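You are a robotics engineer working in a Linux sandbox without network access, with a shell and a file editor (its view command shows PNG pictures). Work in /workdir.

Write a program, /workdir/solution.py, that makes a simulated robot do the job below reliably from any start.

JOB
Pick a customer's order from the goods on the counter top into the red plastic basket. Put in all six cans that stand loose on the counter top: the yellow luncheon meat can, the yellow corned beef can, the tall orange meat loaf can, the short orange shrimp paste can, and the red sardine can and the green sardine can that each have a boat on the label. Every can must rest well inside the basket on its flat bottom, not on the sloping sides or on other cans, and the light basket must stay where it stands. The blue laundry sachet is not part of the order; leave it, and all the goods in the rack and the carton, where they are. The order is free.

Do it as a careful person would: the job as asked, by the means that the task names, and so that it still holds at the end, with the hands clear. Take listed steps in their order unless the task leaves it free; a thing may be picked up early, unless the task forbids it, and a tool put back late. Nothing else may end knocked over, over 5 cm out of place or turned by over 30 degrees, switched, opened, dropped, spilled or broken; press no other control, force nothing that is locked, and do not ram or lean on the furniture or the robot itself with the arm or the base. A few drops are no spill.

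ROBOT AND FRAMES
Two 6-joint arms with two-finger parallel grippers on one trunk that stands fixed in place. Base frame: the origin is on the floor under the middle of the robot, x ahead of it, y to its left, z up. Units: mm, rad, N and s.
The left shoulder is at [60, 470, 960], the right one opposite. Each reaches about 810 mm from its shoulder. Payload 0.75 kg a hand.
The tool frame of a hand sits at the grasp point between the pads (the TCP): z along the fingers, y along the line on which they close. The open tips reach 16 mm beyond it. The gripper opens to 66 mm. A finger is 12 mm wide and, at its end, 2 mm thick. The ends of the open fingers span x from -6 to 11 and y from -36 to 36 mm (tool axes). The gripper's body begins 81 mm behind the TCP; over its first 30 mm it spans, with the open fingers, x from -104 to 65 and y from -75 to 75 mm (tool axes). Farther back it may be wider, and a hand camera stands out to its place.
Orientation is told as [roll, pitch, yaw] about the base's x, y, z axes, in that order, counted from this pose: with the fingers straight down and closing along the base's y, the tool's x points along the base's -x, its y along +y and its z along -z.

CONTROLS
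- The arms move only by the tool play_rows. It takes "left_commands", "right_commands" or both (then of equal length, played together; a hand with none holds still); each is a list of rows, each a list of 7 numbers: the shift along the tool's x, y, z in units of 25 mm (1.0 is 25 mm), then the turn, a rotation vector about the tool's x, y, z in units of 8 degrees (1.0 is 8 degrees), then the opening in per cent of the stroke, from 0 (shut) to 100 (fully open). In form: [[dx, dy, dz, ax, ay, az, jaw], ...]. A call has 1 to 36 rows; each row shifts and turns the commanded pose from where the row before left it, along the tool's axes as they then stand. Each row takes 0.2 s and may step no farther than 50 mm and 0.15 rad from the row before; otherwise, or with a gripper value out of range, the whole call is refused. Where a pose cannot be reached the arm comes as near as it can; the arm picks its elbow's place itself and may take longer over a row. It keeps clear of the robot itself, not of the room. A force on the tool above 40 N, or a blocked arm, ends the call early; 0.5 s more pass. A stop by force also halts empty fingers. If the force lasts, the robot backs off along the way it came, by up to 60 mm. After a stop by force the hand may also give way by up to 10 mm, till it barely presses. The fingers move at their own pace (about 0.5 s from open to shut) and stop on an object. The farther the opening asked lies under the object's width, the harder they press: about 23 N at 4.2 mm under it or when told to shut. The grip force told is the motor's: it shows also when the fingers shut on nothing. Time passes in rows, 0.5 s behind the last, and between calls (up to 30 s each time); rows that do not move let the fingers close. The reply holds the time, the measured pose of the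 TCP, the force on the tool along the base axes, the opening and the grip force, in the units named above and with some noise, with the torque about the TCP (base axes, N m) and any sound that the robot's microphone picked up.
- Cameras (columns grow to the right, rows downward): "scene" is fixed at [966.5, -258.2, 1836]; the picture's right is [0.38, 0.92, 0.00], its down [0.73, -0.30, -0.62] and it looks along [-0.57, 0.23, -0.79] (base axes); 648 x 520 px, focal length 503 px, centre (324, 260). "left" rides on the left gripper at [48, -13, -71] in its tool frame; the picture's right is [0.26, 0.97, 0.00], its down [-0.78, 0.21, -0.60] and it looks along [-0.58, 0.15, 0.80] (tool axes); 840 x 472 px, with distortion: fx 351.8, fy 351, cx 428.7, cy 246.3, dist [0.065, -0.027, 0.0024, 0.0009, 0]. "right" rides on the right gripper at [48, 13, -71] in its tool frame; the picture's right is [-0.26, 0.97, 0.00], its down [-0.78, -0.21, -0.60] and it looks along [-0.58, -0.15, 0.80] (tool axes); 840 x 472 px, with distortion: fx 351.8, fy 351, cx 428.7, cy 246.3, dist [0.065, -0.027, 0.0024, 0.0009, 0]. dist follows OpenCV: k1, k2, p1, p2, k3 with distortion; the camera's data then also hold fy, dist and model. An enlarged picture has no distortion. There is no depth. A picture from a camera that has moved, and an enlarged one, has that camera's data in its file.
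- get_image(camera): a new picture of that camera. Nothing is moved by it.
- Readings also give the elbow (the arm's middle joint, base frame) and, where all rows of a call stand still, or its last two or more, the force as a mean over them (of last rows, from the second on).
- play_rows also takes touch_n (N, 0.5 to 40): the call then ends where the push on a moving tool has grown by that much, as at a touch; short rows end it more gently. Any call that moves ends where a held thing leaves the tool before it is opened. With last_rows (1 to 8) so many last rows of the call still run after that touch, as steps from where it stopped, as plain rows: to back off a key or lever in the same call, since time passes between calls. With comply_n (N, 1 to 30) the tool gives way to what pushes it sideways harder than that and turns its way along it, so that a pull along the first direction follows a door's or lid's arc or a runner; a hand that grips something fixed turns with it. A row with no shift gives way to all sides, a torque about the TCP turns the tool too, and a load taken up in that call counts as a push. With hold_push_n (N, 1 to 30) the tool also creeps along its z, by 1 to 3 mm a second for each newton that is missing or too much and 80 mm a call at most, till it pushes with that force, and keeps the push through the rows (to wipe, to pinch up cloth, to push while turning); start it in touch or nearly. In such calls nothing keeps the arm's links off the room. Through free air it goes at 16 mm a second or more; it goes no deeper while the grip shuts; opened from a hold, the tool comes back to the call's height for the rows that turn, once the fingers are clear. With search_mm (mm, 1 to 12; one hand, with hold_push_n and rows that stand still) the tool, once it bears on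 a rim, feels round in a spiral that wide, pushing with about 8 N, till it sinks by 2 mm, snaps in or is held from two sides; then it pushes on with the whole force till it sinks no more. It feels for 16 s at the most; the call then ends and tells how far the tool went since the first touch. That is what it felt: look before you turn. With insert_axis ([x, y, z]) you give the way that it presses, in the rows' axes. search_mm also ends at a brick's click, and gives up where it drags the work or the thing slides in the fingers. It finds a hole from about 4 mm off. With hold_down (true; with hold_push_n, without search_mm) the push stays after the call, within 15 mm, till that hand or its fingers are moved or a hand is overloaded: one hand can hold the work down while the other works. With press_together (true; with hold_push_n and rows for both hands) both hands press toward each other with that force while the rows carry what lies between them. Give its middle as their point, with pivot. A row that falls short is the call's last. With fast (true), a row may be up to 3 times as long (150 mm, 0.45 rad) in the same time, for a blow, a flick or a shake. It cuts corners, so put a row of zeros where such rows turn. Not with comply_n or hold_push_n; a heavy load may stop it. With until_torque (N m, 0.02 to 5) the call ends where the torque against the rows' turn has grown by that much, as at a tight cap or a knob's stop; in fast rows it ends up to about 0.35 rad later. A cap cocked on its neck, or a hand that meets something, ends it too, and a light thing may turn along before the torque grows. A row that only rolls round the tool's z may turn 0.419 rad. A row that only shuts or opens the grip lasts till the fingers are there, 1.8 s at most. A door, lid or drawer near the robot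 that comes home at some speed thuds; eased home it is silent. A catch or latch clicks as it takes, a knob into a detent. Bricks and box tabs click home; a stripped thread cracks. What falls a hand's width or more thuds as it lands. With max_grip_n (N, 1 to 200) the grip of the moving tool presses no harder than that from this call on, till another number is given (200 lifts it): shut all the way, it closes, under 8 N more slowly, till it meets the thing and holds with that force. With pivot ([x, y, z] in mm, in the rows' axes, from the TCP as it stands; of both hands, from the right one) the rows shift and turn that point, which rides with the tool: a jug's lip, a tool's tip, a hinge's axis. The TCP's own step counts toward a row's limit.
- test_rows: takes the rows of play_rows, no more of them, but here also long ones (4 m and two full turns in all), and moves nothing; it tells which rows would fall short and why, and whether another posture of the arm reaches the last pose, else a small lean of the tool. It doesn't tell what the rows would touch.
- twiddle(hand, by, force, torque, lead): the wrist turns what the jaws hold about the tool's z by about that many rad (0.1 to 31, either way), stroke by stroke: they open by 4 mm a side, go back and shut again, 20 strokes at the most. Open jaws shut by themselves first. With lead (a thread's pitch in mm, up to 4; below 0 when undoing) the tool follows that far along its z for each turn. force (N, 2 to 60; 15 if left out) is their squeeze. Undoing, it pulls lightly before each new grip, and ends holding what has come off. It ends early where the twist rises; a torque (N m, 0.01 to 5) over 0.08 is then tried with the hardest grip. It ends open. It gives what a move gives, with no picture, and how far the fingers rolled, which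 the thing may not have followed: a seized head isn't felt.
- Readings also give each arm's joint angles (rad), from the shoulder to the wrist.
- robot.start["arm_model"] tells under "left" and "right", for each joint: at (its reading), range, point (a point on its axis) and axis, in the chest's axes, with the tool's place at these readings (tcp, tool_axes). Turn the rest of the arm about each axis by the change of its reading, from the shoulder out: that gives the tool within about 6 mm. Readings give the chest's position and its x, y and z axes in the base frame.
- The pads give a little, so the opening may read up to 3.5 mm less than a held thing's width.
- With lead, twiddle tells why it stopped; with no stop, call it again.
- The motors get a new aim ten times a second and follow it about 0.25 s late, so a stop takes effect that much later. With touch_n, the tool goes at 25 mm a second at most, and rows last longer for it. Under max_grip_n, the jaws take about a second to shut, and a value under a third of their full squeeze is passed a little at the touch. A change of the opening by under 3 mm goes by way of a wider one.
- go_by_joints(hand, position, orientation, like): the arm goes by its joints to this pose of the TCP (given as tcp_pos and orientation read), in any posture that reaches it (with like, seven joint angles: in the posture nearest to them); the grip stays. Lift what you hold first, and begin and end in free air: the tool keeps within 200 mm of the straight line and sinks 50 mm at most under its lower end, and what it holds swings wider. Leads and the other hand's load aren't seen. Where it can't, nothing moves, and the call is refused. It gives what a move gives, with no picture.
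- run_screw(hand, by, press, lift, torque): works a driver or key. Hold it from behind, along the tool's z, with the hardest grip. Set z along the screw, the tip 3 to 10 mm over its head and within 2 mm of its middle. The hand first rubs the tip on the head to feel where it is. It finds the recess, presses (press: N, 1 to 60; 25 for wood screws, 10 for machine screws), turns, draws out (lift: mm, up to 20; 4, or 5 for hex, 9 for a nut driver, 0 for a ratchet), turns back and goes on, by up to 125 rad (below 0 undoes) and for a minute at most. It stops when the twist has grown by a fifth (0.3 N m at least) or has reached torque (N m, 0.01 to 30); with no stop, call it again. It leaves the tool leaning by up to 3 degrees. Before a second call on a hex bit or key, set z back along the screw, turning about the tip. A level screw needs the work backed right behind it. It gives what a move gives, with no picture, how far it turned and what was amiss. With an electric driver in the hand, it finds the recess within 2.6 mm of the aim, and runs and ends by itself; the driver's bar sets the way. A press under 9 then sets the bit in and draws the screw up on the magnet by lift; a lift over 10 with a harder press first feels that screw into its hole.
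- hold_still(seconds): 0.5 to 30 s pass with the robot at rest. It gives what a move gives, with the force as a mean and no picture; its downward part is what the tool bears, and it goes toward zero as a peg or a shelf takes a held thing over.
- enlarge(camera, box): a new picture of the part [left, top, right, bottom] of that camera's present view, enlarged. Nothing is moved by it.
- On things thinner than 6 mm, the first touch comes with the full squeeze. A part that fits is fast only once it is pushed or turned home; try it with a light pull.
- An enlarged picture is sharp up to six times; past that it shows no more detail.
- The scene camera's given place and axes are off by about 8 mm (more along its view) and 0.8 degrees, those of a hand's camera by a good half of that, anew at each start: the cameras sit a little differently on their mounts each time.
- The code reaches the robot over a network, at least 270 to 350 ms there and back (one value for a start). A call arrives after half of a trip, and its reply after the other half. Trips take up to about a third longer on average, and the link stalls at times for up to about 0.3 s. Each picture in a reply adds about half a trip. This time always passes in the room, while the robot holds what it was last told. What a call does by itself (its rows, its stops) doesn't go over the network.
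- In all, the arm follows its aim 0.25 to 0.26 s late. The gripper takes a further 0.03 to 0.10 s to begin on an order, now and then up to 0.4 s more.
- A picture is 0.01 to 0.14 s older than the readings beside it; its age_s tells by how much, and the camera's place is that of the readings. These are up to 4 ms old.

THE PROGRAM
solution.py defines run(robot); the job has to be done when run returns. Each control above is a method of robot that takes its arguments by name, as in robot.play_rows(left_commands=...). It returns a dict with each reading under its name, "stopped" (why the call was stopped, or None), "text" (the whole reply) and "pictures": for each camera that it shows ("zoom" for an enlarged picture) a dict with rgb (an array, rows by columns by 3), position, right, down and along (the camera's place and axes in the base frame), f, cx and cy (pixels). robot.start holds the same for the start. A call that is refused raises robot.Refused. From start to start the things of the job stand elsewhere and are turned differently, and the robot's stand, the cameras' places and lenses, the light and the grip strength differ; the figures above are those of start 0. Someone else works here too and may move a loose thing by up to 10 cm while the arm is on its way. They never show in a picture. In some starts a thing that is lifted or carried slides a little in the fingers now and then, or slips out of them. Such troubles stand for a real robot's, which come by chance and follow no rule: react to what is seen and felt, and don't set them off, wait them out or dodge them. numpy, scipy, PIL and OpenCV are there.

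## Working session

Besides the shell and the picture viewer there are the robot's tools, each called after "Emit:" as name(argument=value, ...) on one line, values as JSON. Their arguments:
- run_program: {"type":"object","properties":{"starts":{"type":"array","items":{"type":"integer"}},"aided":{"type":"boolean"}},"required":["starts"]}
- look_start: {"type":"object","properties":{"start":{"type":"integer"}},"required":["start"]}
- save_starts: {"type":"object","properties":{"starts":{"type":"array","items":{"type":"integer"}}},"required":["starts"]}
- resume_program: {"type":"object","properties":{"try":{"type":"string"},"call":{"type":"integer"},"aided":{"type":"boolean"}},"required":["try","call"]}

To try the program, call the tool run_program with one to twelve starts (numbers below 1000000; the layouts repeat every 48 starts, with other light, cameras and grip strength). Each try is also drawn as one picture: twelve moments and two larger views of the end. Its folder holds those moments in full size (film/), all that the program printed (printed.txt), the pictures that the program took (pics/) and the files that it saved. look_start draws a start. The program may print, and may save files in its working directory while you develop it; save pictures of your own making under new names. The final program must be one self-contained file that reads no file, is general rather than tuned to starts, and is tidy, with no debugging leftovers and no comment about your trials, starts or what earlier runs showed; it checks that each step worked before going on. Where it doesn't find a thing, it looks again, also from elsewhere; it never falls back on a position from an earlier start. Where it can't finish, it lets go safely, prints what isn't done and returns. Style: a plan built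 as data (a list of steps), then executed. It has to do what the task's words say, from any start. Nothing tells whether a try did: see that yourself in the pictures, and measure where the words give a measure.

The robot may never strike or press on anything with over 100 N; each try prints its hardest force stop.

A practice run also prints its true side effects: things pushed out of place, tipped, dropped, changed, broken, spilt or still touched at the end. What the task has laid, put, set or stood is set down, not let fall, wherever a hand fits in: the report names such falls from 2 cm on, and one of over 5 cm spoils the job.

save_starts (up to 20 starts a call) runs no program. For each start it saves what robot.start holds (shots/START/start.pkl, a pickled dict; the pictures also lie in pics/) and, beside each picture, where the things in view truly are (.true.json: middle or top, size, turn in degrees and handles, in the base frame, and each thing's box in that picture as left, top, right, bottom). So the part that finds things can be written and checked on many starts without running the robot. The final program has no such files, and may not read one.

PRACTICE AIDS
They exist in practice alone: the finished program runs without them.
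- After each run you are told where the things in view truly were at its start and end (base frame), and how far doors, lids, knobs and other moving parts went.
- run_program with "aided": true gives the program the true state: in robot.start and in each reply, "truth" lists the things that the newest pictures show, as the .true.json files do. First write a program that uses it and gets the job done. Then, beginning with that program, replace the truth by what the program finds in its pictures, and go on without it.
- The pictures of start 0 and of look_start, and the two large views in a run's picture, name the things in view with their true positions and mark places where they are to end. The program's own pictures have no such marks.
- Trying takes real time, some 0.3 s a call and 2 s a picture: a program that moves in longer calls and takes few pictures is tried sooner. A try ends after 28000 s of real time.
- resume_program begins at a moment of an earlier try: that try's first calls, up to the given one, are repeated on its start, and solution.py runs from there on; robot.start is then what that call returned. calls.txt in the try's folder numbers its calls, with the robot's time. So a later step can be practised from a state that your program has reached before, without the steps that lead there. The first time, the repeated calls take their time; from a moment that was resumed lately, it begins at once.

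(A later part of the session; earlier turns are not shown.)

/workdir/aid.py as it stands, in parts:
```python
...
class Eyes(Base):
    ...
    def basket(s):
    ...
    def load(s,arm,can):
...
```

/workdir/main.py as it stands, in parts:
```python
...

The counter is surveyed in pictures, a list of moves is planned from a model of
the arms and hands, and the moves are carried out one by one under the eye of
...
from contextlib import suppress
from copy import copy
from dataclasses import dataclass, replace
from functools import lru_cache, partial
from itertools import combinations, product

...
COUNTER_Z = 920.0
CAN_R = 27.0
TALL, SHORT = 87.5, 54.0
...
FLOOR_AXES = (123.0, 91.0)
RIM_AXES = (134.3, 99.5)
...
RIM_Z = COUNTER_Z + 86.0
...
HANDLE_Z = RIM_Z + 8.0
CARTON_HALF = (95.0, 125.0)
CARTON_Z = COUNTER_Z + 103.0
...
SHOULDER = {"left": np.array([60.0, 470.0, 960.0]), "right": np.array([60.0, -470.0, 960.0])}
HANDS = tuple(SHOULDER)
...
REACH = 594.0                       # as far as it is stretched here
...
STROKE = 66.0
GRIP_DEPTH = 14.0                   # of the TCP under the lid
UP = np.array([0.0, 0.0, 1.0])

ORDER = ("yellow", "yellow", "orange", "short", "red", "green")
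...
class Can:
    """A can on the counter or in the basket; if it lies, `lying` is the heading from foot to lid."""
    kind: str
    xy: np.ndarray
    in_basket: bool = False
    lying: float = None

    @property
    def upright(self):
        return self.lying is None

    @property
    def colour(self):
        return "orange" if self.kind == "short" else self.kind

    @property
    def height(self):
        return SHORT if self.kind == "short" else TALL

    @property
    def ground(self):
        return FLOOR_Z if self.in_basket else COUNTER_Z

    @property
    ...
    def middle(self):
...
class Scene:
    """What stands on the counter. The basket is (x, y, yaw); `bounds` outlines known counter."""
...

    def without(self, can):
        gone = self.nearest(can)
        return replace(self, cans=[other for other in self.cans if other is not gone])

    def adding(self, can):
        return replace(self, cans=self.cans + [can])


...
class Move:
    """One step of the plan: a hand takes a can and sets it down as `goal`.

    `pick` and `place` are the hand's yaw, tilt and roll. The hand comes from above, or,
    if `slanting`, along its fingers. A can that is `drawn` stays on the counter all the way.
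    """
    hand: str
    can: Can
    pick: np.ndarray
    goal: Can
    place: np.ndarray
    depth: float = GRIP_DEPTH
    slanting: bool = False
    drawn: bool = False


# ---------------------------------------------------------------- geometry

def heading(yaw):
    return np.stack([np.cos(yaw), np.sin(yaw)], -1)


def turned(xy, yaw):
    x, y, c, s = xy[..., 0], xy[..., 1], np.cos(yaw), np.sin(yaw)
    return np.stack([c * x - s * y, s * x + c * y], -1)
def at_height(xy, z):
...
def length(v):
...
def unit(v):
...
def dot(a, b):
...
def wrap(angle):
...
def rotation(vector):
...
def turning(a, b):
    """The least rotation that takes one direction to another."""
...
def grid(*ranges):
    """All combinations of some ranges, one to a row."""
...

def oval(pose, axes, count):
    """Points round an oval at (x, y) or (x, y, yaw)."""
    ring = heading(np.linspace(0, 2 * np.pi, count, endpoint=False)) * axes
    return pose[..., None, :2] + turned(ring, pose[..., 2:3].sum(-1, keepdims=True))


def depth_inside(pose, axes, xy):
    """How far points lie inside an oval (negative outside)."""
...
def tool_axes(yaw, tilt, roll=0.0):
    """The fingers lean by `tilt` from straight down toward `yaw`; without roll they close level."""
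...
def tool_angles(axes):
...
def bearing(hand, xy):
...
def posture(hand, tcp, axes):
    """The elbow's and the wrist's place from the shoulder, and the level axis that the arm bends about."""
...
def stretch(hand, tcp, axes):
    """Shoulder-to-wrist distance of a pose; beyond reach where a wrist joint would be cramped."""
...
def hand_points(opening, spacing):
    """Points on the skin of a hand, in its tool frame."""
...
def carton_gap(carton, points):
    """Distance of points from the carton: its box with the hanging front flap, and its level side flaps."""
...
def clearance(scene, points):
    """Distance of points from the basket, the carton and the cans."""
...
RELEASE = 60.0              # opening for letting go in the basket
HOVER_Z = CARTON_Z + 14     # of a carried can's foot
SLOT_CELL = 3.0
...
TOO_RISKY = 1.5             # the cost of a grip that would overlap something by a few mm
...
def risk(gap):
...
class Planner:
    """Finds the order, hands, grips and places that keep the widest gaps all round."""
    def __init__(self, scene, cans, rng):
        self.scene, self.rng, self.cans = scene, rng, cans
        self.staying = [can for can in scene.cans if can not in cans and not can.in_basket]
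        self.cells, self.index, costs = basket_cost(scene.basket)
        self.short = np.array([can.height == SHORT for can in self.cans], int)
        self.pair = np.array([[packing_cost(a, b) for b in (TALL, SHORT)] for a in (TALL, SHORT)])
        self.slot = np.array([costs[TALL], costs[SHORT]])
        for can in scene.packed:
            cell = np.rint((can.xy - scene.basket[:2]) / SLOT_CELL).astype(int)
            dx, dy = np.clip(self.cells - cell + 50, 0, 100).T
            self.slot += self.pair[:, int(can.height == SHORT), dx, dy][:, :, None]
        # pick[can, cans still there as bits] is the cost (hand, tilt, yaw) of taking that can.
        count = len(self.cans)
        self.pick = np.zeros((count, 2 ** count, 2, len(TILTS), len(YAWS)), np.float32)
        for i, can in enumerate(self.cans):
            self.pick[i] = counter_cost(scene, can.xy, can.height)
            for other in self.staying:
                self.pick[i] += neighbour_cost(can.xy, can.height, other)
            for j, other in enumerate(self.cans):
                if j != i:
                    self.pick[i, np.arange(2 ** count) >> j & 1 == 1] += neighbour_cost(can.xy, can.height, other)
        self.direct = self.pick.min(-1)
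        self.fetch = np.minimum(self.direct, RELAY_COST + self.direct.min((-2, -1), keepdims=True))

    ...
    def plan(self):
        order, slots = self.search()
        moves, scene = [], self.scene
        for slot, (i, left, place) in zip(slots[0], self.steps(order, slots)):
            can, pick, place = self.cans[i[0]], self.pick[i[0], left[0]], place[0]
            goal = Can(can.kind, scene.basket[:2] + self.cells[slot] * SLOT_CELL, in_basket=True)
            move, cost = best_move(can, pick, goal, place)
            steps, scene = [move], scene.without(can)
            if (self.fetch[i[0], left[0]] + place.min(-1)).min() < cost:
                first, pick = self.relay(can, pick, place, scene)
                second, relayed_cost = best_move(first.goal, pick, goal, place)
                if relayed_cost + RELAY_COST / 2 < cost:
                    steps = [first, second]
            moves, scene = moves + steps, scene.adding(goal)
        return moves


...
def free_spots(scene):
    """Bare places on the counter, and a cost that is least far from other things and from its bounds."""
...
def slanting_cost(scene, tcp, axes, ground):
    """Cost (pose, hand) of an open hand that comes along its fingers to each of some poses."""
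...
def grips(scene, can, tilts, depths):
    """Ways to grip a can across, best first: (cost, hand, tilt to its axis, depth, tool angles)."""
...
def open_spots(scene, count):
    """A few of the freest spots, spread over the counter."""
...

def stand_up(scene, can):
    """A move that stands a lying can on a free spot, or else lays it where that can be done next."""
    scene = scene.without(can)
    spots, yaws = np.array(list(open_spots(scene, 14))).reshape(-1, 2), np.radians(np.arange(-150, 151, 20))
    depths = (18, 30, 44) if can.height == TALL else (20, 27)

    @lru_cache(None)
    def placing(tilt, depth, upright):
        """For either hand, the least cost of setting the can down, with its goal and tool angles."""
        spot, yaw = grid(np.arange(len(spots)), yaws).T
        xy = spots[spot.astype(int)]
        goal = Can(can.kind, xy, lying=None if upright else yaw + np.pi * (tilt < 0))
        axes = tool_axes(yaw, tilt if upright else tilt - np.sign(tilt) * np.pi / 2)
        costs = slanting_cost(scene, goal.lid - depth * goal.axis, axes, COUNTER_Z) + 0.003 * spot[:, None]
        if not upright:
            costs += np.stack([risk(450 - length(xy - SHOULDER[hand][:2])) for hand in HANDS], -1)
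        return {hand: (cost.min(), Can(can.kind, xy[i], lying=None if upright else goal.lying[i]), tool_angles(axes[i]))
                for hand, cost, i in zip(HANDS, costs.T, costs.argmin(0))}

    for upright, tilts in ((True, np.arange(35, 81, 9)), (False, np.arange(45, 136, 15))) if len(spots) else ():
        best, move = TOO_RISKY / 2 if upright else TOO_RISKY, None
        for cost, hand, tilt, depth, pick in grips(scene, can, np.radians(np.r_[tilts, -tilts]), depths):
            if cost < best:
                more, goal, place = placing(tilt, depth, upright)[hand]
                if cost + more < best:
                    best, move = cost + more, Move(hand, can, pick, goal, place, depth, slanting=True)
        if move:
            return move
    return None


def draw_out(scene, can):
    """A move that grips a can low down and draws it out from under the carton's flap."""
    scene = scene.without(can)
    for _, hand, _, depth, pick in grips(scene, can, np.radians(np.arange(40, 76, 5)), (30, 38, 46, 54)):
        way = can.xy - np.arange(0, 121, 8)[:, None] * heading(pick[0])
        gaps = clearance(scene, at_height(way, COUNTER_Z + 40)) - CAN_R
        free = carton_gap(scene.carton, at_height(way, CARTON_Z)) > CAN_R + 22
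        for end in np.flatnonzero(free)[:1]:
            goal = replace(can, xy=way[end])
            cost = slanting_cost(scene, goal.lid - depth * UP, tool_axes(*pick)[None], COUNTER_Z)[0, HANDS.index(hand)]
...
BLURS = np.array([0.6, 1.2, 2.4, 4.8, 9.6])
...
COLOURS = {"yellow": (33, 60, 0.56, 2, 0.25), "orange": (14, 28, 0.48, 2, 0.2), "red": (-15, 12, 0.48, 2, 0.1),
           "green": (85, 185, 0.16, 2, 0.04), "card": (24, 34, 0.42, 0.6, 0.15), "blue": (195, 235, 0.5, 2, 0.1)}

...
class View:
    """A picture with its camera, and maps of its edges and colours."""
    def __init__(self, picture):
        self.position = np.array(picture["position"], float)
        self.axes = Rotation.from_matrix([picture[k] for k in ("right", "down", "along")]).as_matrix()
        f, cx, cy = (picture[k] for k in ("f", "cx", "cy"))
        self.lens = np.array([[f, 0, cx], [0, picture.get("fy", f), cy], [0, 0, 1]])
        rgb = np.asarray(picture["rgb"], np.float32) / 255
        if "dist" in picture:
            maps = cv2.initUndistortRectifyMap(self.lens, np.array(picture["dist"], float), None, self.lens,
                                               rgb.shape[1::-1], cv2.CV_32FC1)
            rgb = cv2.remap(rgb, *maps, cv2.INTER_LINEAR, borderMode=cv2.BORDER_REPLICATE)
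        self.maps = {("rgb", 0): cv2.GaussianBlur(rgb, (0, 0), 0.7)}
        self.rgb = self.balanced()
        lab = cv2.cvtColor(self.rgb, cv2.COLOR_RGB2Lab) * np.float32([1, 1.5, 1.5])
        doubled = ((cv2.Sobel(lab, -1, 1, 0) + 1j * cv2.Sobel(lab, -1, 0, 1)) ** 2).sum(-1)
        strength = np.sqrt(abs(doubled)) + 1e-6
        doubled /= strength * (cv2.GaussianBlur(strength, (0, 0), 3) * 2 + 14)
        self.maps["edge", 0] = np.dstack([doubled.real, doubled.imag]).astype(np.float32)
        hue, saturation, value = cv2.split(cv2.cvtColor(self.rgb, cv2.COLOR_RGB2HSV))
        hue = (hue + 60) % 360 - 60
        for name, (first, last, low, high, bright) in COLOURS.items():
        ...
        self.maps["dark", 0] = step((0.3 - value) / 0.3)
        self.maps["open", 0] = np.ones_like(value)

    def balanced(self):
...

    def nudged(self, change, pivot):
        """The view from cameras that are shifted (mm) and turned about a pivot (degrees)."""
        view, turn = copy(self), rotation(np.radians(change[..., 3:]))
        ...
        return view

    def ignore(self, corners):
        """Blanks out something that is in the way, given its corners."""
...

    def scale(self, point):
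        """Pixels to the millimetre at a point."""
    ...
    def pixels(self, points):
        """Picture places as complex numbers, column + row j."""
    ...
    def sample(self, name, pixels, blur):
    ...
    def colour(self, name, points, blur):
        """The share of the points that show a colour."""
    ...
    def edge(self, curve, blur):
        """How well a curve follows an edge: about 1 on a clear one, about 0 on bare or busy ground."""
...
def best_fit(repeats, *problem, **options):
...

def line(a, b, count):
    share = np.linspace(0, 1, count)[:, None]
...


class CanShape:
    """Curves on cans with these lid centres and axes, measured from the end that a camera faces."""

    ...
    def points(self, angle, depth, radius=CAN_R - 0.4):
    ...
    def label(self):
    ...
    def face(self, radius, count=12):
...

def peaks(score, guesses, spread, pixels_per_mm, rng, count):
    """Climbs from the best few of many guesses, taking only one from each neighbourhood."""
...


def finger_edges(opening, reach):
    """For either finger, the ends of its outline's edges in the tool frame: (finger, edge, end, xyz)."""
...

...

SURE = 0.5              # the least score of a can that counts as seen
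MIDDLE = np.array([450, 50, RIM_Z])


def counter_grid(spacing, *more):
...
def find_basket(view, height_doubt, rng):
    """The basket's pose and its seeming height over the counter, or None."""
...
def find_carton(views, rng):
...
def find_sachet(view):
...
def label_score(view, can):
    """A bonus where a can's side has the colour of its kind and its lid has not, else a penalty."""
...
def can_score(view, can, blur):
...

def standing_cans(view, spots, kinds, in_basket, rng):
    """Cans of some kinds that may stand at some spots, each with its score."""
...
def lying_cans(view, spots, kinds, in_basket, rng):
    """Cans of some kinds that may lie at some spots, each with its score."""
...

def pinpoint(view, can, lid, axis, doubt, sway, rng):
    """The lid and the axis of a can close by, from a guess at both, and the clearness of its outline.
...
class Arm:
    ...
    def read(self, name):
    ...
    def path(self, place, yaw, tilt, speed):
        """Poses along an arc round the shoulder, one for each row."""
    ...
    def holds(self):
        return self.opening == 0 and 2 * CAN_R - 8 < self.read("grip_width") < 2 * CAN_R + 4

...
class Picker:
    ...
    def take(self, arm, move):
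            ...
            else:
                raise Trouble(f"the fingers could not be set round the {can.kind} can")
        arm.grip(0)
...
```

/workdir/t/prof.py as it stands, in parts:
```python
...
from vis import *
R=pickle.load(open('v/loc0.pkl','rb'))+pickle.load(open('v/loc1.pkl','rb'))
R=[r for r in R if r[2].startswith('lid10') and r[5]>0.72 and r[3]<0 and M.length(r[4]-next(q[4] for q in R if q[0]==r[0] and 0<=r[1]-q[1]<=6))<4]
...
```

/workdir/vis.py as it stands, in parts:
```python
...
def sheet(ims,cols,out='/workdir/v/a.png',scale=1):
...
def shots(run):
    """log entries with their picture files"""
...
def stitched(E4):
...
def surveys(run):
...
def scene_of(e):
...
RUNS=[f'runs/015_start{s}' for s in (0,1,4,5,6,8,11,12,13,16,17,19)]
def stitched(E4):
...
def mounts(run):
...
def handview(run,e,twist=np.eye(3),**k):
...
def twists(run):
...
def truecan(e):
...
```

View /workdir/v/a.png

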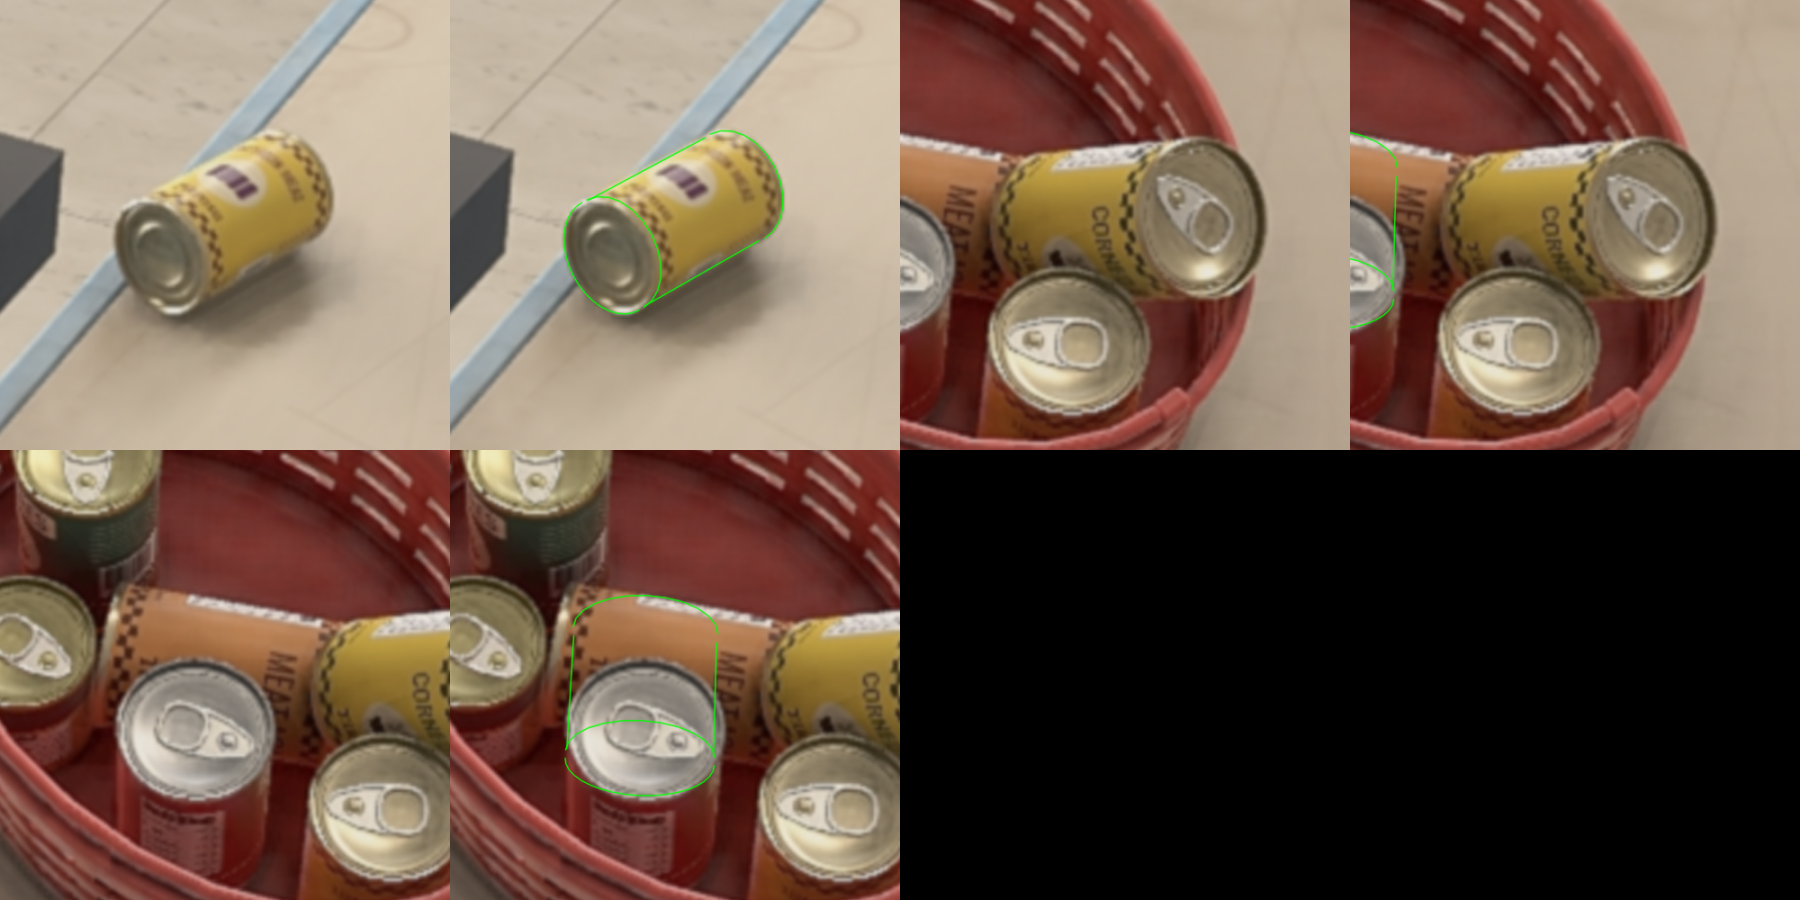

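```bash
cd /workdir && cat > t/tab.py <<'E'
import sys,time; sys.path.insert(0,'/workdir')
from vis import *
def tab(v,S):
    out=[]
    for r in (5,7,9,11,13,15,17,19):
        px=v.pixels(S.points(np.linspace(0,2*np.pi,49),2.0,r)); e=v.sample('edge',(px[1:]+px[:-1])/2,0.6); al=np.exp(2j*np.angle(np.diff(px)))
        out.append((np.hypot(*e.T)+e[:,0]*al.real+e[:,1]*al.imag).mean())
    return np.mean(out),np.mean(out[3:7])
R={'scene':[],'hand':[]}
for run in RUNS:
    E=surveys(run)[1]; S=scene_of(E[0]); v=M.View(stitched(E)); b=M.find_basket(v,12,rng); v.position+=np.r_[S.basket[:2]-b[:2],-b[3]]
    for c in S.cans:
        xy,val=M.best_fit(2,lambda xy,bl:M.can_score(v,M.replace(c,xy=xy),bl),c.xy,(4,4),1,rng,rounds=8,count=150); c.xy=xy
        R['scene'].append((M.unit(v.position-c.lid)[2],*tab(v,M.CanShape(v,c.lid,c.axis,c.height))))
L=pickle.load(open('v/loc0.pkl','rb'))+pickle.load(open('v/loc1.pkl','rb'))
for run,n,tag,up,err,s,lean in L[::2]:
    e=[e for e in shots(run) if e['n']==n][0]; h=list(e['pics'])[0]; h,v,p,T=handview(run,e,twists(run)[h]); c,lid,t=truecan(e); yaw=M.tool_angles(T)[0]
    lid=lid+np.r_[M.turned(err[:2],yaw),err[2]]; R['hand'].append((M.unit(v.position-lid)[2],*tab(v,M.CanShape(v,lid,M.UP,c.height)),tag.startswith('lid20')))
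np.set_printoptions(precision=3)
print(np.percentile(R['scene'],[0,5,50,100],axis=0))
H=np.array(R['hand'])
for a,b in((.15,.25),(.25,.35),(.35,.5),(.5,.7),(.7,1)):
    for f in (0,1):
        k=(H[:,0]>a)&(H[:,0]<b)&(H[:,3]==f)
        if k.any(): print(a,b,f,k.sum(),np.percentile(H[k,1],[0,10,50,100]),np.percentile(H[k,2],[0,10,50,100]))
run='runs/015_start12';E=surveys(run)[-1]; S=scene_of(E[0]); v=M.View(stitched(E)); b=M.find_basket(v,12,rng); v.position+=np.r_[S.basket[:2]-b[:2],-b[3]]
c=max(M.lying_cans(v,M.grid(np.arange(300,380,4),np.arange(380,440,4)),{'yellow'},False,rng),key=lambda x:x[1])[0]; Sh=M.CanShape(v,c.lid,c.axis,c.height); print('foot',M.unit(v.position-Sh.end)@Sh.axis,tab(v,Sh))
E
python3 t/tab.py; ls runs/012_start10/pics runs/013_start10/pics runs/014_start14/pics | tail -30
```

```text
[[0.495 0.112 0.095]
 [0.506 0.124 0.113]
 [0.771 0.157 0.15 ]
 [0.976 0.283 0.278]]
0.15 0.25 0 3 [0.133 0.133 0.135 0.165] [0.114 0.116 0.125 0.172]
0.25 0.35 0 15 [0.113 0.126 0.135 0.164] [0.1   0.104 0.128 0.164]
0.35 0.5 0 42 [0.117 0.127 0.137 0.175] [0.108 0.111 0.127 0.186]
0.5 0.7 0 43 [0.117 0.122 0.132 0.155] [0.103 0.11  0.118 0.141]
0.5 0.7 1 32 [0.117 0.126 0.136 0.166] [0.103 0.117 0.133 0.158]
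0.7 1 0 8 [0.119 0.126 0.136 0.148] [0.111 0.12  0.128 0.145]
0.7 1 1 16 [0.119 0.13  0.146 0.174] [0.113 0.115 0.134 0.158]
foot 0.671149522247508 (np.float64(0.12750273215582097), np.float64(0.09079094207235812))
185_left.json
185_left.png
188_scene.json
188_scene.png
189_zoom.json
189_zoom.png

runs/013_start10/pics:
028_right.json
028_right.png
031_right.json
031_right.png
032_right.json
032_right.png
036_right.json
036_right.png
039_right.json
039_right.png

runs/014_start14/pics:
091_right.json
091_right.png
095_right.json
095_right.png
096_right.json
096_right.png
099_right.json
099_right.png
103_right.json
103_right.png
```

```bash
cd /workdir && cat > t/tab2.py <<'E'
import sys,time; sys.path.insert(0,'/workdir')
from vis import *
def rect(v,S,depth=1.5):
    g=M.grid(np.arange(-30,30,.2),np.arange(-30,30,.2)); P=S.end-depth*S.axis+g[:,:1]*S.front+g[:,1:]*S.side
    im=(255*np.clip(v.sample('rgb',v.pixels(P).reshape(300,300),0),0,1)**.8).astype(np.uint8)
    for k in range(0,300,50): im[k,::4]=im[::4,k]=(0,255,0)
    return im
ims=[]
L=pickle.load(open('v/loc0.pkl','rb'))+pickle.load(open('v/loc1.pkl','rb'))
for run,n,tag,up,err,s,lean in L:
    if not tag.startswith('lid10') or s<.66 or up<20: continue
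    e=[e for e in shots(run) if e['n']==n][0]; h=list(e['pics'])[0]; h,v,p,T=handview(run,e,twists(run)[h]); c,lid,t=truecan(e); yaw=M.tool_angles(T)[0]
    lid=lid+np.r_[M.turned(err[:2],yaw),err[2]]
    if M.unit(v.position-lid)[2]>.72 and len(ims)<14: ims.append(rect(v,M.CanShape(v,lid,M.UP,c.height)))
run='runs/015_start12';E=surveys(run)[-1]; S=scene_of(E[0]); v=M.View(stitched(E)); b=M.find_basket(v,12,rng); v.position+=np.r_[S.basket[:2]-b[:2],-b[3]]
c=max(M.lying_cans(v,M.grid(np.arange(300,380,4),np.arange(380,440,4)),{'yellow'},False,rng),key=lambda x:x[1])[0]; Sh=M.CanShape(v,c.lid,c.axis,c.height); ims.append(rect(v,Sh))
sheet(ims,5,scale=1.2)
E
python3 t/tab2.py
```

```text
(no output)
```

View /workdir/v/a.png

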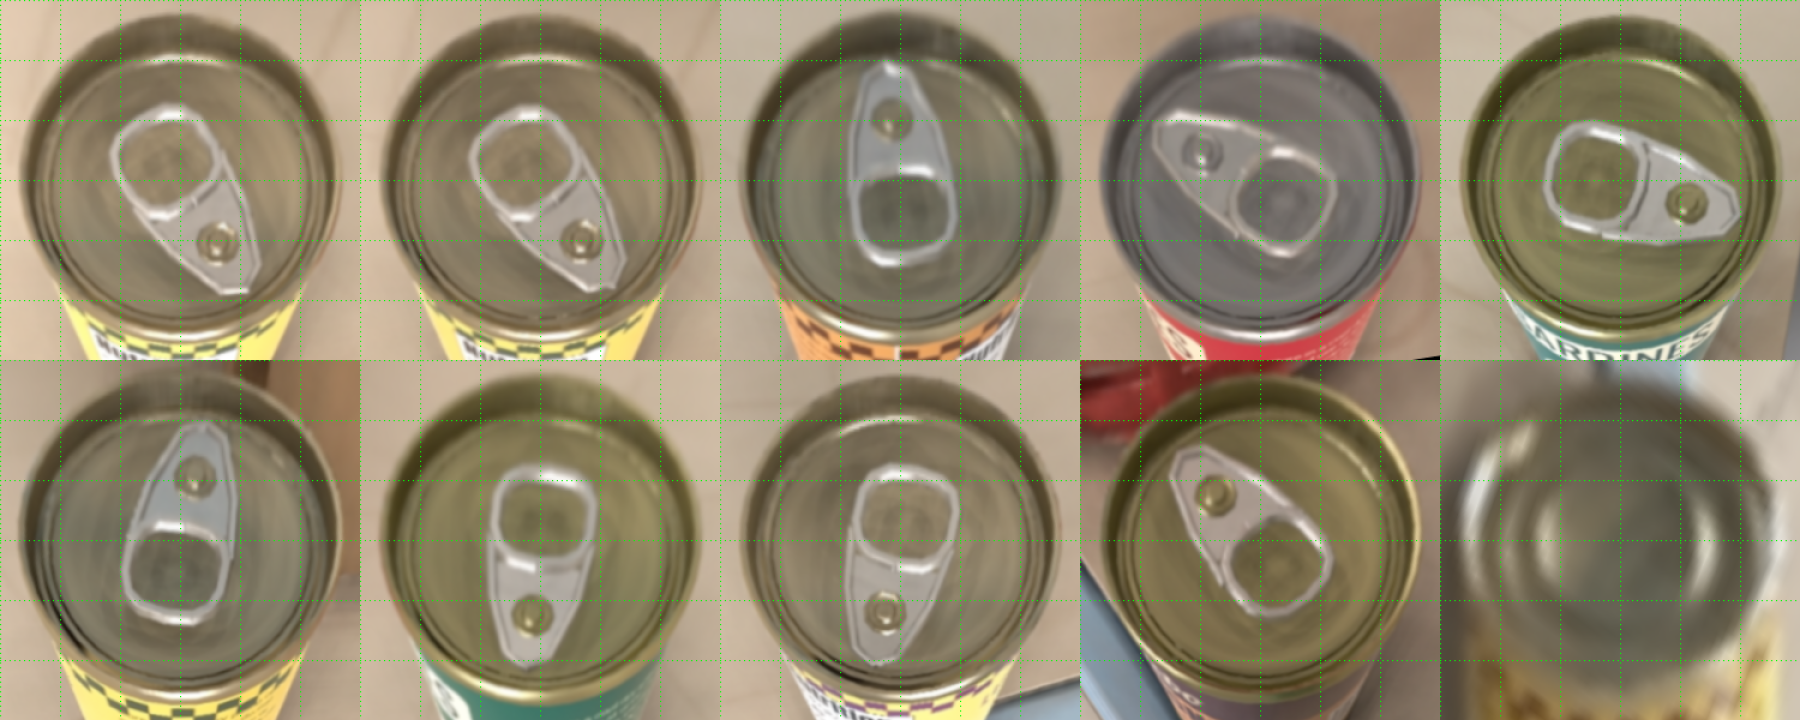

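```bash
cd /workdir && python3 - <<'E'
p='t/tab.py'; s=open(p).read()
a=s.index('def tab'); b=s.index("R={")
s=s[:a]+'''def tab(v,S):
    x=np.linspace(-8,19,14); y=np.interp(x,(0,11,20),(8.4,6.3,2.3)); turns,dz,dx=M.grid(np.radians(np.arange(0,360,5)),(0.5,1.5,2.5,3.5),(-1.5,0,1.5)).T
    tot=0
    for side in(-1,1):
        P=S.points(turns[:,None]+side*np.arctan2(y,x),dz[:,None],np.hypot(x,y)[:,None])+dx[:,None,None]*S.side
        tot=tot+v.edge(P,.6)/2
    ring=max(v.edge(S.points(np.linspace(0,2*np.pi,49),d,r),.6) for r in (12,13,14,15) for d in (1.,3.))
    return tot.max(),ring
'''+s[b:]
open(p,'w').write(s)
E
python3 t/tab.py
```

```text
[[0.495 0.3   0.129]
 [0.506 0.395 0.209]
 [0.771 0.561 0.288]
 [0.976 0.706 0.441]]
0.15 0.25 0 3 [0.475 0.496 0.577 0.585] [0.262 0.269 0.297 0.358]
0.25 0.35 0 15 [0.395 0.408 0.483 0.594] [0.19  0.216 0.273 0.357]
0.35 0.5 0 42 [0.362 0.424 0.542 0.631] [0.183 0.203 0.267 0.387]
0.5 0.7 0 43 [0.356 0.45  0.522 0.592] [0.17  0.192 0.247 0.303]
0.5 0.7 1 32 [0.411 0.452 0.544 0.637] [0.186 0.209 0.271 0.362]
0.7 1 0 8 [0.441 0.461 0.542 0.6  ] [0.188 0.193 0.214 0.265]
0.7 1 1 16 [0.463 0.488 0.535 0.619] [0.204 0.21  0.248 0.28 ]
foot 0.671149522247508 (np.float64(0.09215810279954675), np.float64(0.30375406321846216))
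```

```bash
cd /workdir && python3 - <<'E'
p='src/p0_head.py'; s=open(p).read()
s=s.replace('''    """A can on the counter or in the basket; if it lies, `lying` is the heading from foot to lid."""
    kind: str
    xy: np.ndarray
    in_basket: bool = False
    lying: float = None
''','''    """A can on the counter or in the basket; if it lies, `lying` is the heading from foot to lid."""
    kind: str
    xy: np.ndarray
    in_basket: bool = False
    lying: float = None
    packed: bool = False            # set down on the basket's flat bottom
    ends_known: bool = False        # the pull tab has shown which end is the lid
''')
s=s.replace('''    @property
    def packed(self):
        return [can for can in self.cans if can.in_basket and can.upright]

    @property
    def missing(self):
        return list((Counter(ORDER) - Counter(can.kind for can in self.cans)).elements())

''','')
s=s.replace('''    def without(self, can):
        gone = self.nearest(can)
        return replace(self, cans=[other for other in self.cans if other is not gone])

    def adding(self, can):
        return replace(self, cans=self.cans + [can])
''','''    def swapping(self, can, *others):
        """The scene without a can, or with another in its stead."""
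        gone = self.nearest(can)
        return replace(self, cans=[other for other in self.cans if other is not gone] + list(others))

    def matches(self, other):
        return (len(self.cans) == len(other.cans) and (self.basket == other.basket).all()
                and all(length(other.nearest(can).lid - can.lid) < 5 for can in self.cans))


def lacking(cans):
    """The kinds in the order that some cans do not make up."""
    return list((Counter(ORDER) - Counter(can.kind for can in cans)).elements())
''')
s=s.replace('''    drawn: bool = False

''','''    drawn: bool = False


class Trouble(Exception):
    """A step did not go as planned."""


class NotThere(Trouble):
    """A can is not where it was taken to be."""

''')
open(p,'w').write(s)

p='src/p2a_plan.py'; s=open(p).read()
s=s.replace('''        for can in scene.packed:
            cell = np.rint((can.xy - scene.basket[:2]) / SLOT_CELL).astype(int)
            dx, dy = np.clip(self.cells - cell + 50, 0, 100).T
            self.slot += self.pair[:, int(can.height == SHORT), dx, dy][:, :, None]
''','''        for can in (can for can in scene.cans if can.in_basket):
            for end in (can.lid, can.foot)[:2 - can.upright]:
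                cell = np.rint((end[:2] - scene.basket[:2]) / SLOT_CELL).astype(int)
                dx, dy = np.clip(self.cells - cell + 50, 0, 100).T
                self.slot += self.pair[:, int(can.top < RIM_Z), dx, dy][:, :, None]
''')
s=s.replace("SLOT_CELL, in_basket=True)","SLOT_CELL, in_basket=True, packed=True)")
s=s.replace("steps, scene = [move], scene.without(can)","steps, scene = [move], scene.swapping(can)").replace("moves, scene = moves + steps, scene.adding(goal)","moves, scene = moves + steps, replace(scene, cans=scene.cans + [goal])")
s=s.replace('''            if (self.fetch[i[0], left[0]] + place.min(-1)).min() < cost:''','''            if (self.fetch[i[0], left[0]] + place.min(-1)).min() < cost and len(free_spots(scene)[0]):''')
open(p,'w').write(s)

p='src/p2b_awkward.py'; s=open(p).read()
a=s.index('def stand_up(')
s=s[:a]+'''def stand_up(scene, can):
    """A move that stands a stray can on a free spot, or else lays it where that can be done next."""
    scene = scene.swapping(can)
    spots, yaws = np.array(list(open_spots(scene, 14))).reshape(-1, 2), np.radians(np.arange(-150, 151, 20))
    depths = (18, 30, 44) if can.height == TALL else (20, 27)

    @lru_cache(None)
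    def placing(tilt, depth, upright):
        """For either hand, the least cost of setting the can down, with its goal and tool angles."""
        spot, yaw = grid(np.arange(len(spots)), yaws).T
        xy = spots[spot.astype(int)]
        goal = Can(can.kind, xy, lying=None if upright else yaw + np.pi * (tilt < 0), ends_known=can.ends_known)
        axes = tool_axes(yaw, tilt if upright else tilt - np.sign(tilt) * np.pi / 2)
        costs = slanting_cost(scene, goal.lid - depth * goal.axis, axes, COUNTER_Z) + 0.003 * spot[:, None]
        if not upright:
            costs += np.stack([risk(450 - length(xy - SHOULDER[hand][:2])) for hand in HANDS], -1)
        return {hand: (cost.min(), replace(goal, xy=xy[i], lying=None if upright else goal.lying[i]),
                       tool_angles(axes[i])) for hand, cost, i in zip(HANDS, costs.T, costs.argmin(0))}

    ways = [(True, np.arange(17, 81, 9), TOO_RISKY / 2), (False, np.arange(45, 136, 15), TOO_RISKY)]
    for upright, tilts, best in ways[:2 - can.upright] if len(spots) else ():
        move = None
        for cost, hand, tilt, depth, pick in grips(scene, can, np.radians(np.r_[tilts, -tilts]), depths):
            if cost < best:
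                more, goal, place = placing(tilt, depth, upright)[hand]
                if cost + more < best:
                    best, move = cost + more, Move(hand, can, pick, goal, place, depth, slanting=True)
        if move:
            return move
    return None


def under_flap(scene, can, margin):
    ends = at_height(np.array([can.lid, can.foot])[:, :2], CARTON_Z)
    return scene.carton is not None and carton_gap(scene.carton, ends).min() < CAN_R + margin


def draw_out(scene, can):
    """A move that grips a can low down and draws it out from under the carton's flap."""
    scene = scene.swapping(can)
    tilts = np.arange(40, 76, 5) if can.upright else np.arange(-120, 121, 15)
    for _, hand, _, depth, pick in grips(scene, can, np.radians(tilts), (22, 30, 38, 46, 54)):
        axes, gaps = tool_axes(*pick), []
        for far in range(0, 121, 8):
            goal = replace(can, xy=can.xy - far * unit(axes[:2, 2]))
            gaps.append(clearance(scene, line(goal.foot, goal.lid, 5)[1:4]).min() - CAN_R)
            if not under_flap(scene, goal, 22):
                cost = slanting_cost(scene, goal.lid - depth * goal.axis, axes[None], COUNTER_Z)[0, HANDS.index(hand)]
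                if cost < TOO_RISKY and min(gaps) > min(gaps[0], 5) - 1:
                    return Move(hand, can, pick, goal, pick, depth, slanting=True, drawn=True)
                break
    return None


def make_plan(scene, rng):
    """The list of moves that packs the order, as far as it can be foreseen."""
    ready = []
    for can in (can for can in scene.cans if not can.packed):
        if under_flap(scene, can, 4):
            move = draw_out(scene, can)
        elif can.in_basket or not can.upright:
            move = stand_up(scene, can)
        else:
            move = ready.append(can)
        if move:
            return [move] + (make_plan(scene.swapping(can, move.goal), rng) if move.goal.upright else [])
    return Planner(scene, ready, rng).plan() if ready else []


'''
open(p,'w').write(s)

p='src/p3a_view.py'; s=open(p).read()
a=s.index('def line('); b=s.index('class CanShape')
line=s[a:b]; s=s[:a]+s[b:]
s=s.replace('''        doubled = ((cv2.Sobel(lab, -1, 1, 0) + 1j * cv2.Sobel(lab, -1, 0, 1)) ** 2).sum(-1)
        strength = np.sqrt(abs(doubled)) + 1e-6
        doubled /= strength * (cv2.GaussianBlur(strength, (0, 0), 3) * 2 + 14)
        self.maps["edge", 0] = np.dstack([doubled.real, doubled.imag]).astype(np.float32)
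''','''        squared = ((cv2.Scharr(lab, -1, 1, 0) + 1j * cv2.Scharr(lab, -1, 0, 1)) ** 2).sum(-1) / 16
        self.slopes = np.dstack([squared.real, squared.imag]).astype(np.float32)     # with doubled angles
        strength = np.sqrt(length(self.slopes)) + 1e-6
        self.maps["edge", 0] = self.slopes / (strength * (cv2.GaussianBlur(strength, (0, 0), 3) * 2 + 14))[..., None]
''')
s=s.replace('''        self.maps["open", 0] = np.ones_like(value)
''','''        self.maps["robot", 0] = np.float32((value < 0.42) & (saturation < 0.2))
        self.maps["open", 0] = np.ones_like(value)
''')
s=s.replace('''"blue": (195, 235, 0.5, 2, 0.1)}''','''"blue": (195, 235, 0.5, 2, 0.1),
           "bare": (22, 44, 0.12, 0.42, 0.2)}''')
a=s.index('    def nudged('); b=s.index('    def ignore(')
s=s[:a]+'''    def carry(self, turn, shift):
        """Turns the camera about the origin, then shifts it."""
        self.position, self.axes = turn @ self.position + shift, self.axes @ turn.T

    def levelling(self):
        """The turn of the camera that brings the room's straight edges onto the base's axes."""
        mean, total = (cv2.GaussianBlur(m, (0, 0), 2.5) for m in (self.slopes, length(self.slopes)))
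        curved = np.uint8(self.maps["robot", 0] + self.maps["red", 0] > 0.3)
        curved[[0, -1]] = curved[:, [0, -1]] = 1
        rows, columns = np.nonzero((length(mean) > 0.93 * total) & (length(self.slopes) > 60)
                                   & (cv2.dilate(curved, np.ones((11, 11))) == 0))
        across = heading(np.arctan2(*mean[rows, columns].T[::-1]) / 2)
        planes = unit(np.c_[across, -dot(across, np.c_[columns, rows])] @ self.lens @ self.axes)
        vector = np.zeros(3)
        for slack in np.radians(np.geomspace(5, 0.7, 14)):
            normals = planes @ rotation(vector).T
            nearest = np.eye(3)[abs(normals).argmin(1)]
            miss, slope = dot(normals, nearest), np.cross(normals, nearest)
            weighted = slope.T / (1 + (miss / slack) ** 2) ** 2
            vector -= np.linalg.solve(weighted @ slope + 0.1 * np.eye(3), weighted @ miss)
        return rotation(vector)

'''+s[b:]
a=s.index('def peaks('); b=s.index('def finger_edges(')
pk=s[a:b]; s=s[:a]+s[b:]; s=s.replace('class CanShape:',pk+'class CanShape:')
a=s.index('def finger_edges('); fingers=s[a:]; s=s[:a]
s=s.rstrip('\n')+'''

    def tab_sides(self):
        """The long sides of a pull tab on the nearer end, at every turn and a few heights."""
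        x = np.linspace(-8, 19, 14)
        y = np.interp(x, (0, 11, 20), (8.4, 6.3, 2.3))
        turn, depth, aside = grid(np.radians(np.arange(0, 360, 5)), np.arange(0.5, 4), (-1.5, 0, 1.5)).T[..., None]
        return [self.points(turn + sign * np.arctan2(y, x), depth, np.hypot(x, y)[:, None])
                + aside[..., None] * self.side for sign in (-1, 1)]


'''
open(p,'w').write(s)
p='src/p1_geom.py'; s=open(p).read()
s=s.replace('def oval(',line+'def oval(')
open(p,'w').write(s)

p='src/p3b_find.py'; s=open(p).read()
s=s.replace('''SURE = 0.5              # the least score of a can that counts as seen
MIDDLE = np.array([450, 50, RIM_Z])

''','''GLIMPSED, SEEN, SURE = 0.38, 0.5, 0.62      # the least scores of a can
MIDDLE = np.array([450, 50, RIM_Z])


@dataclass
class Sighting:
    can: Can
    score: float
    view: View

    def clashes(self, other):
        """Whether the two cannot both be true."""
        a, b = (line(can.foot, can.lid, 7)[2:5] for can in (self.can, other.can))
        lids = self.view.pixels(np.array([self.can.lid, other.can.lid]))
        return (length(a[:, None, :2] - b[:, :2]).min() < 2 * CAN_R - 10
                or self.view is other.view and abs(lids[0] - lids[1]) < 15 * self.view.scale(self.can.lid))


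'''+fingers.rstrip('\n')+'\n\n')
a=s.index('def standing_cans('); b=s.index('def pinpoint(')
s=s[:a]+'''def lid_score(view, can, blur):
    return view.edge(CanShape(view, can.lid, can.axis, can.height).face(CAN_R - 0.4, 40), blur)


def shows(view, can, colour):
    """The share of a can's place in the picture that has some colour."""
    shape = CanShape(view, can.lid, can.axis, can.height)
    return view.colour(colour, shape.face(15) if can.in_basket else shape.label(), BLURS[0])


def ends_are_right(view, lid, axis, height):
    """Whether the pull tab is at the end taken for the lid; None where neither end shows well."""
    shape = CanShape(view, lid, axis, height)
    if dot(unit(view.position - shape.end), shape.axis) < 0.3 or view.colour("open", shape.face(15), 0) < 0.9:
        return None
    has_tab = sum(view.edge(side, BLURS[0]) for side in shape.tab_sides()).max() > 0.48
    return has_tab != shape.flipped.item()


def known_cans(view, scene, kinds, rng):
    """Sightings of the scene's cans about where they should be. Of packed ones only the lids show."""
    for can in (can for can in scene.cans if can.kind in kinds):
        def at(pose):
            return replace(can, xy=pose[..., :2], lying=None if can.upright else pose[..., 2])

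        def score(poses, blur):
            return (lid_score if can.packed else can_score)(view, at(poses), blur)

        pose, value = best_fit(3, score, np.r_[can.xy, can.lying or 0], (4, 4, 0.1), view.scale(can.lid), rng,
                               rounds=9, count=150)
        if not can.packed:
            yield Sighting(at(pose), value + label_score(view, at(pose)) + 0.1, view)
        elif value > 0.38 and length(pose[:2] - can.xy) > 8:
            inside = depth_inside(scene.basket, FLOOR_AXES, pose[:2]) > CAN_R - 2
            yield Sighting(replace(at(pose), packed=inside), value + 0.2, view)
        else:
            hidden = can.top < RIM_Z and shows(view, can, "red") < 0.85
            yield Sighting(can, max(value + 0.25, hidden * (SURE + 0.01)), view)


def zones(view, scene):
    """The places in a view where a can may be: (on the counter, False) and (in the basket, True)."""
    spots = counter_grid(4)
    spots = spots[view.sample("open", view.pixels(at_height(spots, COUNTER_Z + CAN_R)[:, None]), 0)[:, 0] > 0]
    if scene.carton is not None:
        spots = spots[(abs(spots - scene.carton) > np.add(CARTON_HALF, 15)).any(1)]
    depth = depth_inside(scene.basket, RIM_AXES, spots)
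    return (spots[depth < -12], False), (spots[depth > CAN_R], True)


def standing_cans(view, scene, kinds, rng):
    for (spots, in_basket), alike in product(zones(view, scene), (kinds - {"short"}, kinds & {"short"})):
        def score(xy, blur):
            return can_score(view, Can(min(alike), xy, in_basket), blur)

        for xy, value in peaks(score, spots, (3, 3), view.scale(MIDDLE), rng, 14 - 7 * in_basket) if alike else ():
            for can in (Can(kind, xy, in_basket) for kind in sorted(alike)):
                yield Sighting(can, value + label_score(view, can), view)


def lying_cans(view, scene, kinds, rng):
    """Where no end shows, the foot is taken to be the end nearer to where the can toppled."""
    for (spots, in_basket), kind in product(zones(view, scene), sorted(kinds)):
        def score(poses, blur):
            can = Can(kind, poses[:, :2], in_basket, poses[:, 2])
            return can_score(view, can, blur) + label_score(view, can)

        if len(spots):
            middles = at_height(oval(spots, 20, 8), COUNTER_Z + CAN_R)
            spots = spots[view.colour(Can(kind, spots).colour, middles, BLURS[2]) > 0.15]
        guesses = np.vstack([at_height(spots, turn) for turn in np.arange(0, np.pi, np.pi / 14)])
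        for pose, value in peaks(score, guesses, (3, 3, 0.12), view.scale(MIDDLE), rng, 6):
            can = Can(kind, pose[:2], in_basket, pose[2])
            right = ends_are_right(view, can.lid, can.axis, can.height)
            can.ends_known = right is not None
            if right is None:
                ways = [can.xy - old.xy for old in scene.cans if old.kind == kind and not old.packed]
                right = dot(min(ways, key=length, default=0), heading(can.lying)) >= 0
            can.lying += 0 if right else np.pi
            yield Sighting(can, value - 0.08, view)


def choose(sightings, least):
    """The best sightings that do not clash and that the order has room for."""
    chosen = []
    for new in sorted(sightings, key=lambda sighting: -sighting.score):
        if (new.score > least and new.can.kind in lacking(old.can for old in chosen)
                and not any(new.clashes(old) for old in chosen)):
            chosen.append(new)
    return chosen


'''+s[b:]
open(p,'w').write(s)
E
cat > src/p3c_eyes.py <<'E'
class Eyes:
    """Takes the pictures, and keeps what is known of how the cameras truly sit."""

    def __init__(self, robot, arms, rng):
        self.robot, self.rng = robot, rng
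        self.shift = np.zeros(3)                                # of the scene camera
        self.drift = {hand: np.zeros(3) for hand in HANDS}      # from surveyed places to an arm's readings
        self.mounts = {}
        for hand, arm in arms.items():
            view = View(robot.start["pictures"][hand])
            tcp, axes = read_pose(robot.start, hand)
            view.carry(axes.T, -tcp @ axes)
            shift, _ = best_fit(3, partial(finger_score, view), np.zeros(3), (6, 6, 6), 3.5, rng)
            self.mounts[hand] = view.position + shift, view.axes

    def scene_view(self, sharp=True):
        """The scene camera's view; a sharp one is put together from its enlarged quarters."""
        picture = self.robot.get_image(camera="scene")["pictures"]["scene"]
        if sharp:
            whole = np.float32(picture["rgb"])
            high, wide = whole.shape[0] // 2, whole.shape[1] // 2
            rgb = np.zeros((4 * high, 4 * wide, 3), np.float32)
            for top, left in product((high, 0), (wide, 0)):
                picture = self.robot.enlarge(camera="scene", box=[left, top, left + wide, top + high])["pictures"]["zoom"]
                part = np.float32(picture["rgb"])
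                gain = np.median((whole[top:top + high, left:left + wide] + 1) / (part[::2, ::2] + 1))
                rgb[2 * top:2 * (top + high), 2 * left:2 * (left + wide)] = part * gain
            picture = {**picture, "rgb": rgb}
        view = View(picture)
        view.position += self.shift
        return view

    def hand_view(self, arm):
        """A hand camera's view, placed by the arm's readings, with the fingers blanked out."""
        view = View(self.robot.get_image(camera=arm.hand)["pictures"][arm.hand])
        view.position, view.axes = self.mounts[arm.hand]
        for finger in finger_edges(arm.read("grip_width"), 62):
            view.ignore(finger.reshape(-1, 3))
        view.carry(arm.axes, arm.tcp)
        return view

    def level_view(self, arm):
        """A hand's view from high up, levelled by the room's edges, and the turn that this took."""
        view = self.hand_view(arm)
        turn = view.levelling()
        view.carry(turn, arm.tcp - turn @ arm.tcp - self.drift[arm.hand])
        return view, turn

    def calibrate(self, arm, basket):
        """From a look at the basket, learns how far a hand is from where its readings put it."""
        view, turn = self.level_view(arm)
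        pose, value = best_fit(3, partial(basket_score, view), np.r_[basket, 0], (9, 9, 0.05, 6),
                               view.scale(at_height(basket[:2], RIM_Z)), self.rng, rounds=18)
        if value < 0.35:
            raise NotThere(f"the {arm.hand} hand does not see the basket")
        arm.twist = arm.twist @ arm.axes.T @ turn @ arm.axes
        self.drift[arm.hand] += at_height(pose[:2] - basket[:2], 0)
        view.position -= np.r_[pose[:2] - basket[:2], pose[3]]
        return view

    def follow_basket(self, view, scene):
        """The scene with the basket, and what it holds, where a view shows it."""
        pose = find_basket(view, 0.5, self.rng)
        if pose is None:
            return scene
        turn = wrap(2 * (pose[2] - scene.basket[2])) / 2
        if length(pose[:2] - scene.basket[:2]) < 7 and abs(turn) < 0.15:
            return scene
        cans = [replace(can, xy=pose[:2] + turned(can.xy - scene.basket[:2], turn)) if can.in_basket else can
                for can in scene.cans]
        return replace(scene, basket=pose[:3], cans=cans)

    def check_unmoved(self, scene):
        view = self.scene_view(sharp=False)
        if self.follow_basket(view, scene) is not scene:
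            raise Trouble("the basket has been moved")
        for can in scene.cans:
            if not can.in_basket and shows(view, can, "bare") > 0.75:
                raise Trouble(f"the {can.kind} can has been moved")

    def locate(self, arm, can, lid, axis, doubt):
        """The lid and the axis of a can before an open hand. A can found to lie the other way is marked so."""
        view, sway = self.hand_view(arm), (0.03, 0.03, 0.001) if can.upright else (0.07, 0.07, 0.02)
        lid, axis, clearness = pinpoint(view, can, lid, axis, (doubt, doubt, 4), sway, self.rng)
        if clearness < 0.33:
            raise NotThere(f"the {arm.hand} hand does not see the {can.kind} can")
        if not can.upright and not can.ends_known:
            right = ends_are_right(view, lid, axis, can.height)
            can.ends_known = right is not None
            if can.ends_known and not right:
                can.lying += np.pi
                raise Trouble(f"the {can.kind} can lies the other way round")
        return lid, axis

    def follow_load(self, arm, can):
        """Brings the held can's place in the fingers up to date, where it is clearly seen to have slid."""
        axis = arm.axes @ arm.load_axis
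        lid, axis, clearness = pinpoint(self.hand_view(arm), can, arm.place + can.height * axis, axis,
                                        3 + 6 * abs(axis), 0.06 - 0.05 * abs(axis), self.rng)
        if clearness > 0.64 and length(lid - can.height * axis - arm.place) > 4:
            arm.bear(lid - can.height * axis, axis)


E
cat > src/p4_arm.py <<'E'
# ---------------------------------------------------------------- moving

def read_pose(reading, hand):
    turn = Rotation.from_euler("xyz", reading[f"{hand}_orientation"]).as_matrix()
    return np.array(reading[f"{hand}_tcp_pos"], float), turn @ tool_axes(0, 0)


class Arm:
    """Steers a point that rides with the tool: the TCP, or the foot of a held can.

    `pose` is the TCP and the tool angles last aimed at; `wish` holds those angles as they were
    asked for, before any leaning out for reach.
    """

    def __init__(self, robot, hand):
        self.robot, self.hand, self.reading = robot, hand, robot.start
        self.twist = np.eye(3)          # from the tool's axes as read to the true ones
        self.point, self.load_axis = np.zeros(3), np.zeros(3)
        self.opening = STROKE
        self.start_afresh()

    def read(self, name):
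        return np.array(self.reading[f"{self.hand}_{name}"], float)

    @property
    def tcp(self):
        return self.read("tcp_pos")

    @property
    def axes(self):
        return read_pose(self.reading, self.hand)[1] @ self.twist

    @property
    def place(self):
        """Where the steered point is, by the readings."""
        return self.tcp + self.axes @ self.point

    @property
    def aim(self):
        """Where the steered point is meant to be."""
        return self.pose[0] + tool_axes(*self.pose[1]) @ self.point

    @property
    def span(self):
        return length(posture(self.hand, *read_pose(self.reading, self.hand))[1])

    def holds(self):
        return self.opening == 0 and 2 * CAN_R - 8 < self.read("grip_width") < 2 * CAN_R + 4

    def bear(self, foot, axis):
        """From now on steers the foot of a can, which the fingers keep midway between them."""
        self.point, self.load_axis = (foot - self.tcp) @ self.axes * (1, 0, 1), unit(axis @ self.axes * (1, 0, 1))

    def clear_z(self, angles):
        """The height of the steered point at which the hand and its load pass over everything."""
        axes = tool_axes(*angles)
        lowest = ((hand_points(STROKE, 9.0) - self.point) @ axes[2]).min() - 10
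        return HOVER_Z + max(-lowest, CAN_R * length((axes @ self.load_axis)[:2]))

    def unwound(self, angles, place):
        ahead = bearing(self.hand, place)
        return np.r_[ahead + wrap(angles[0] - ahead), angles[1:]]

    def start_afresh(self):
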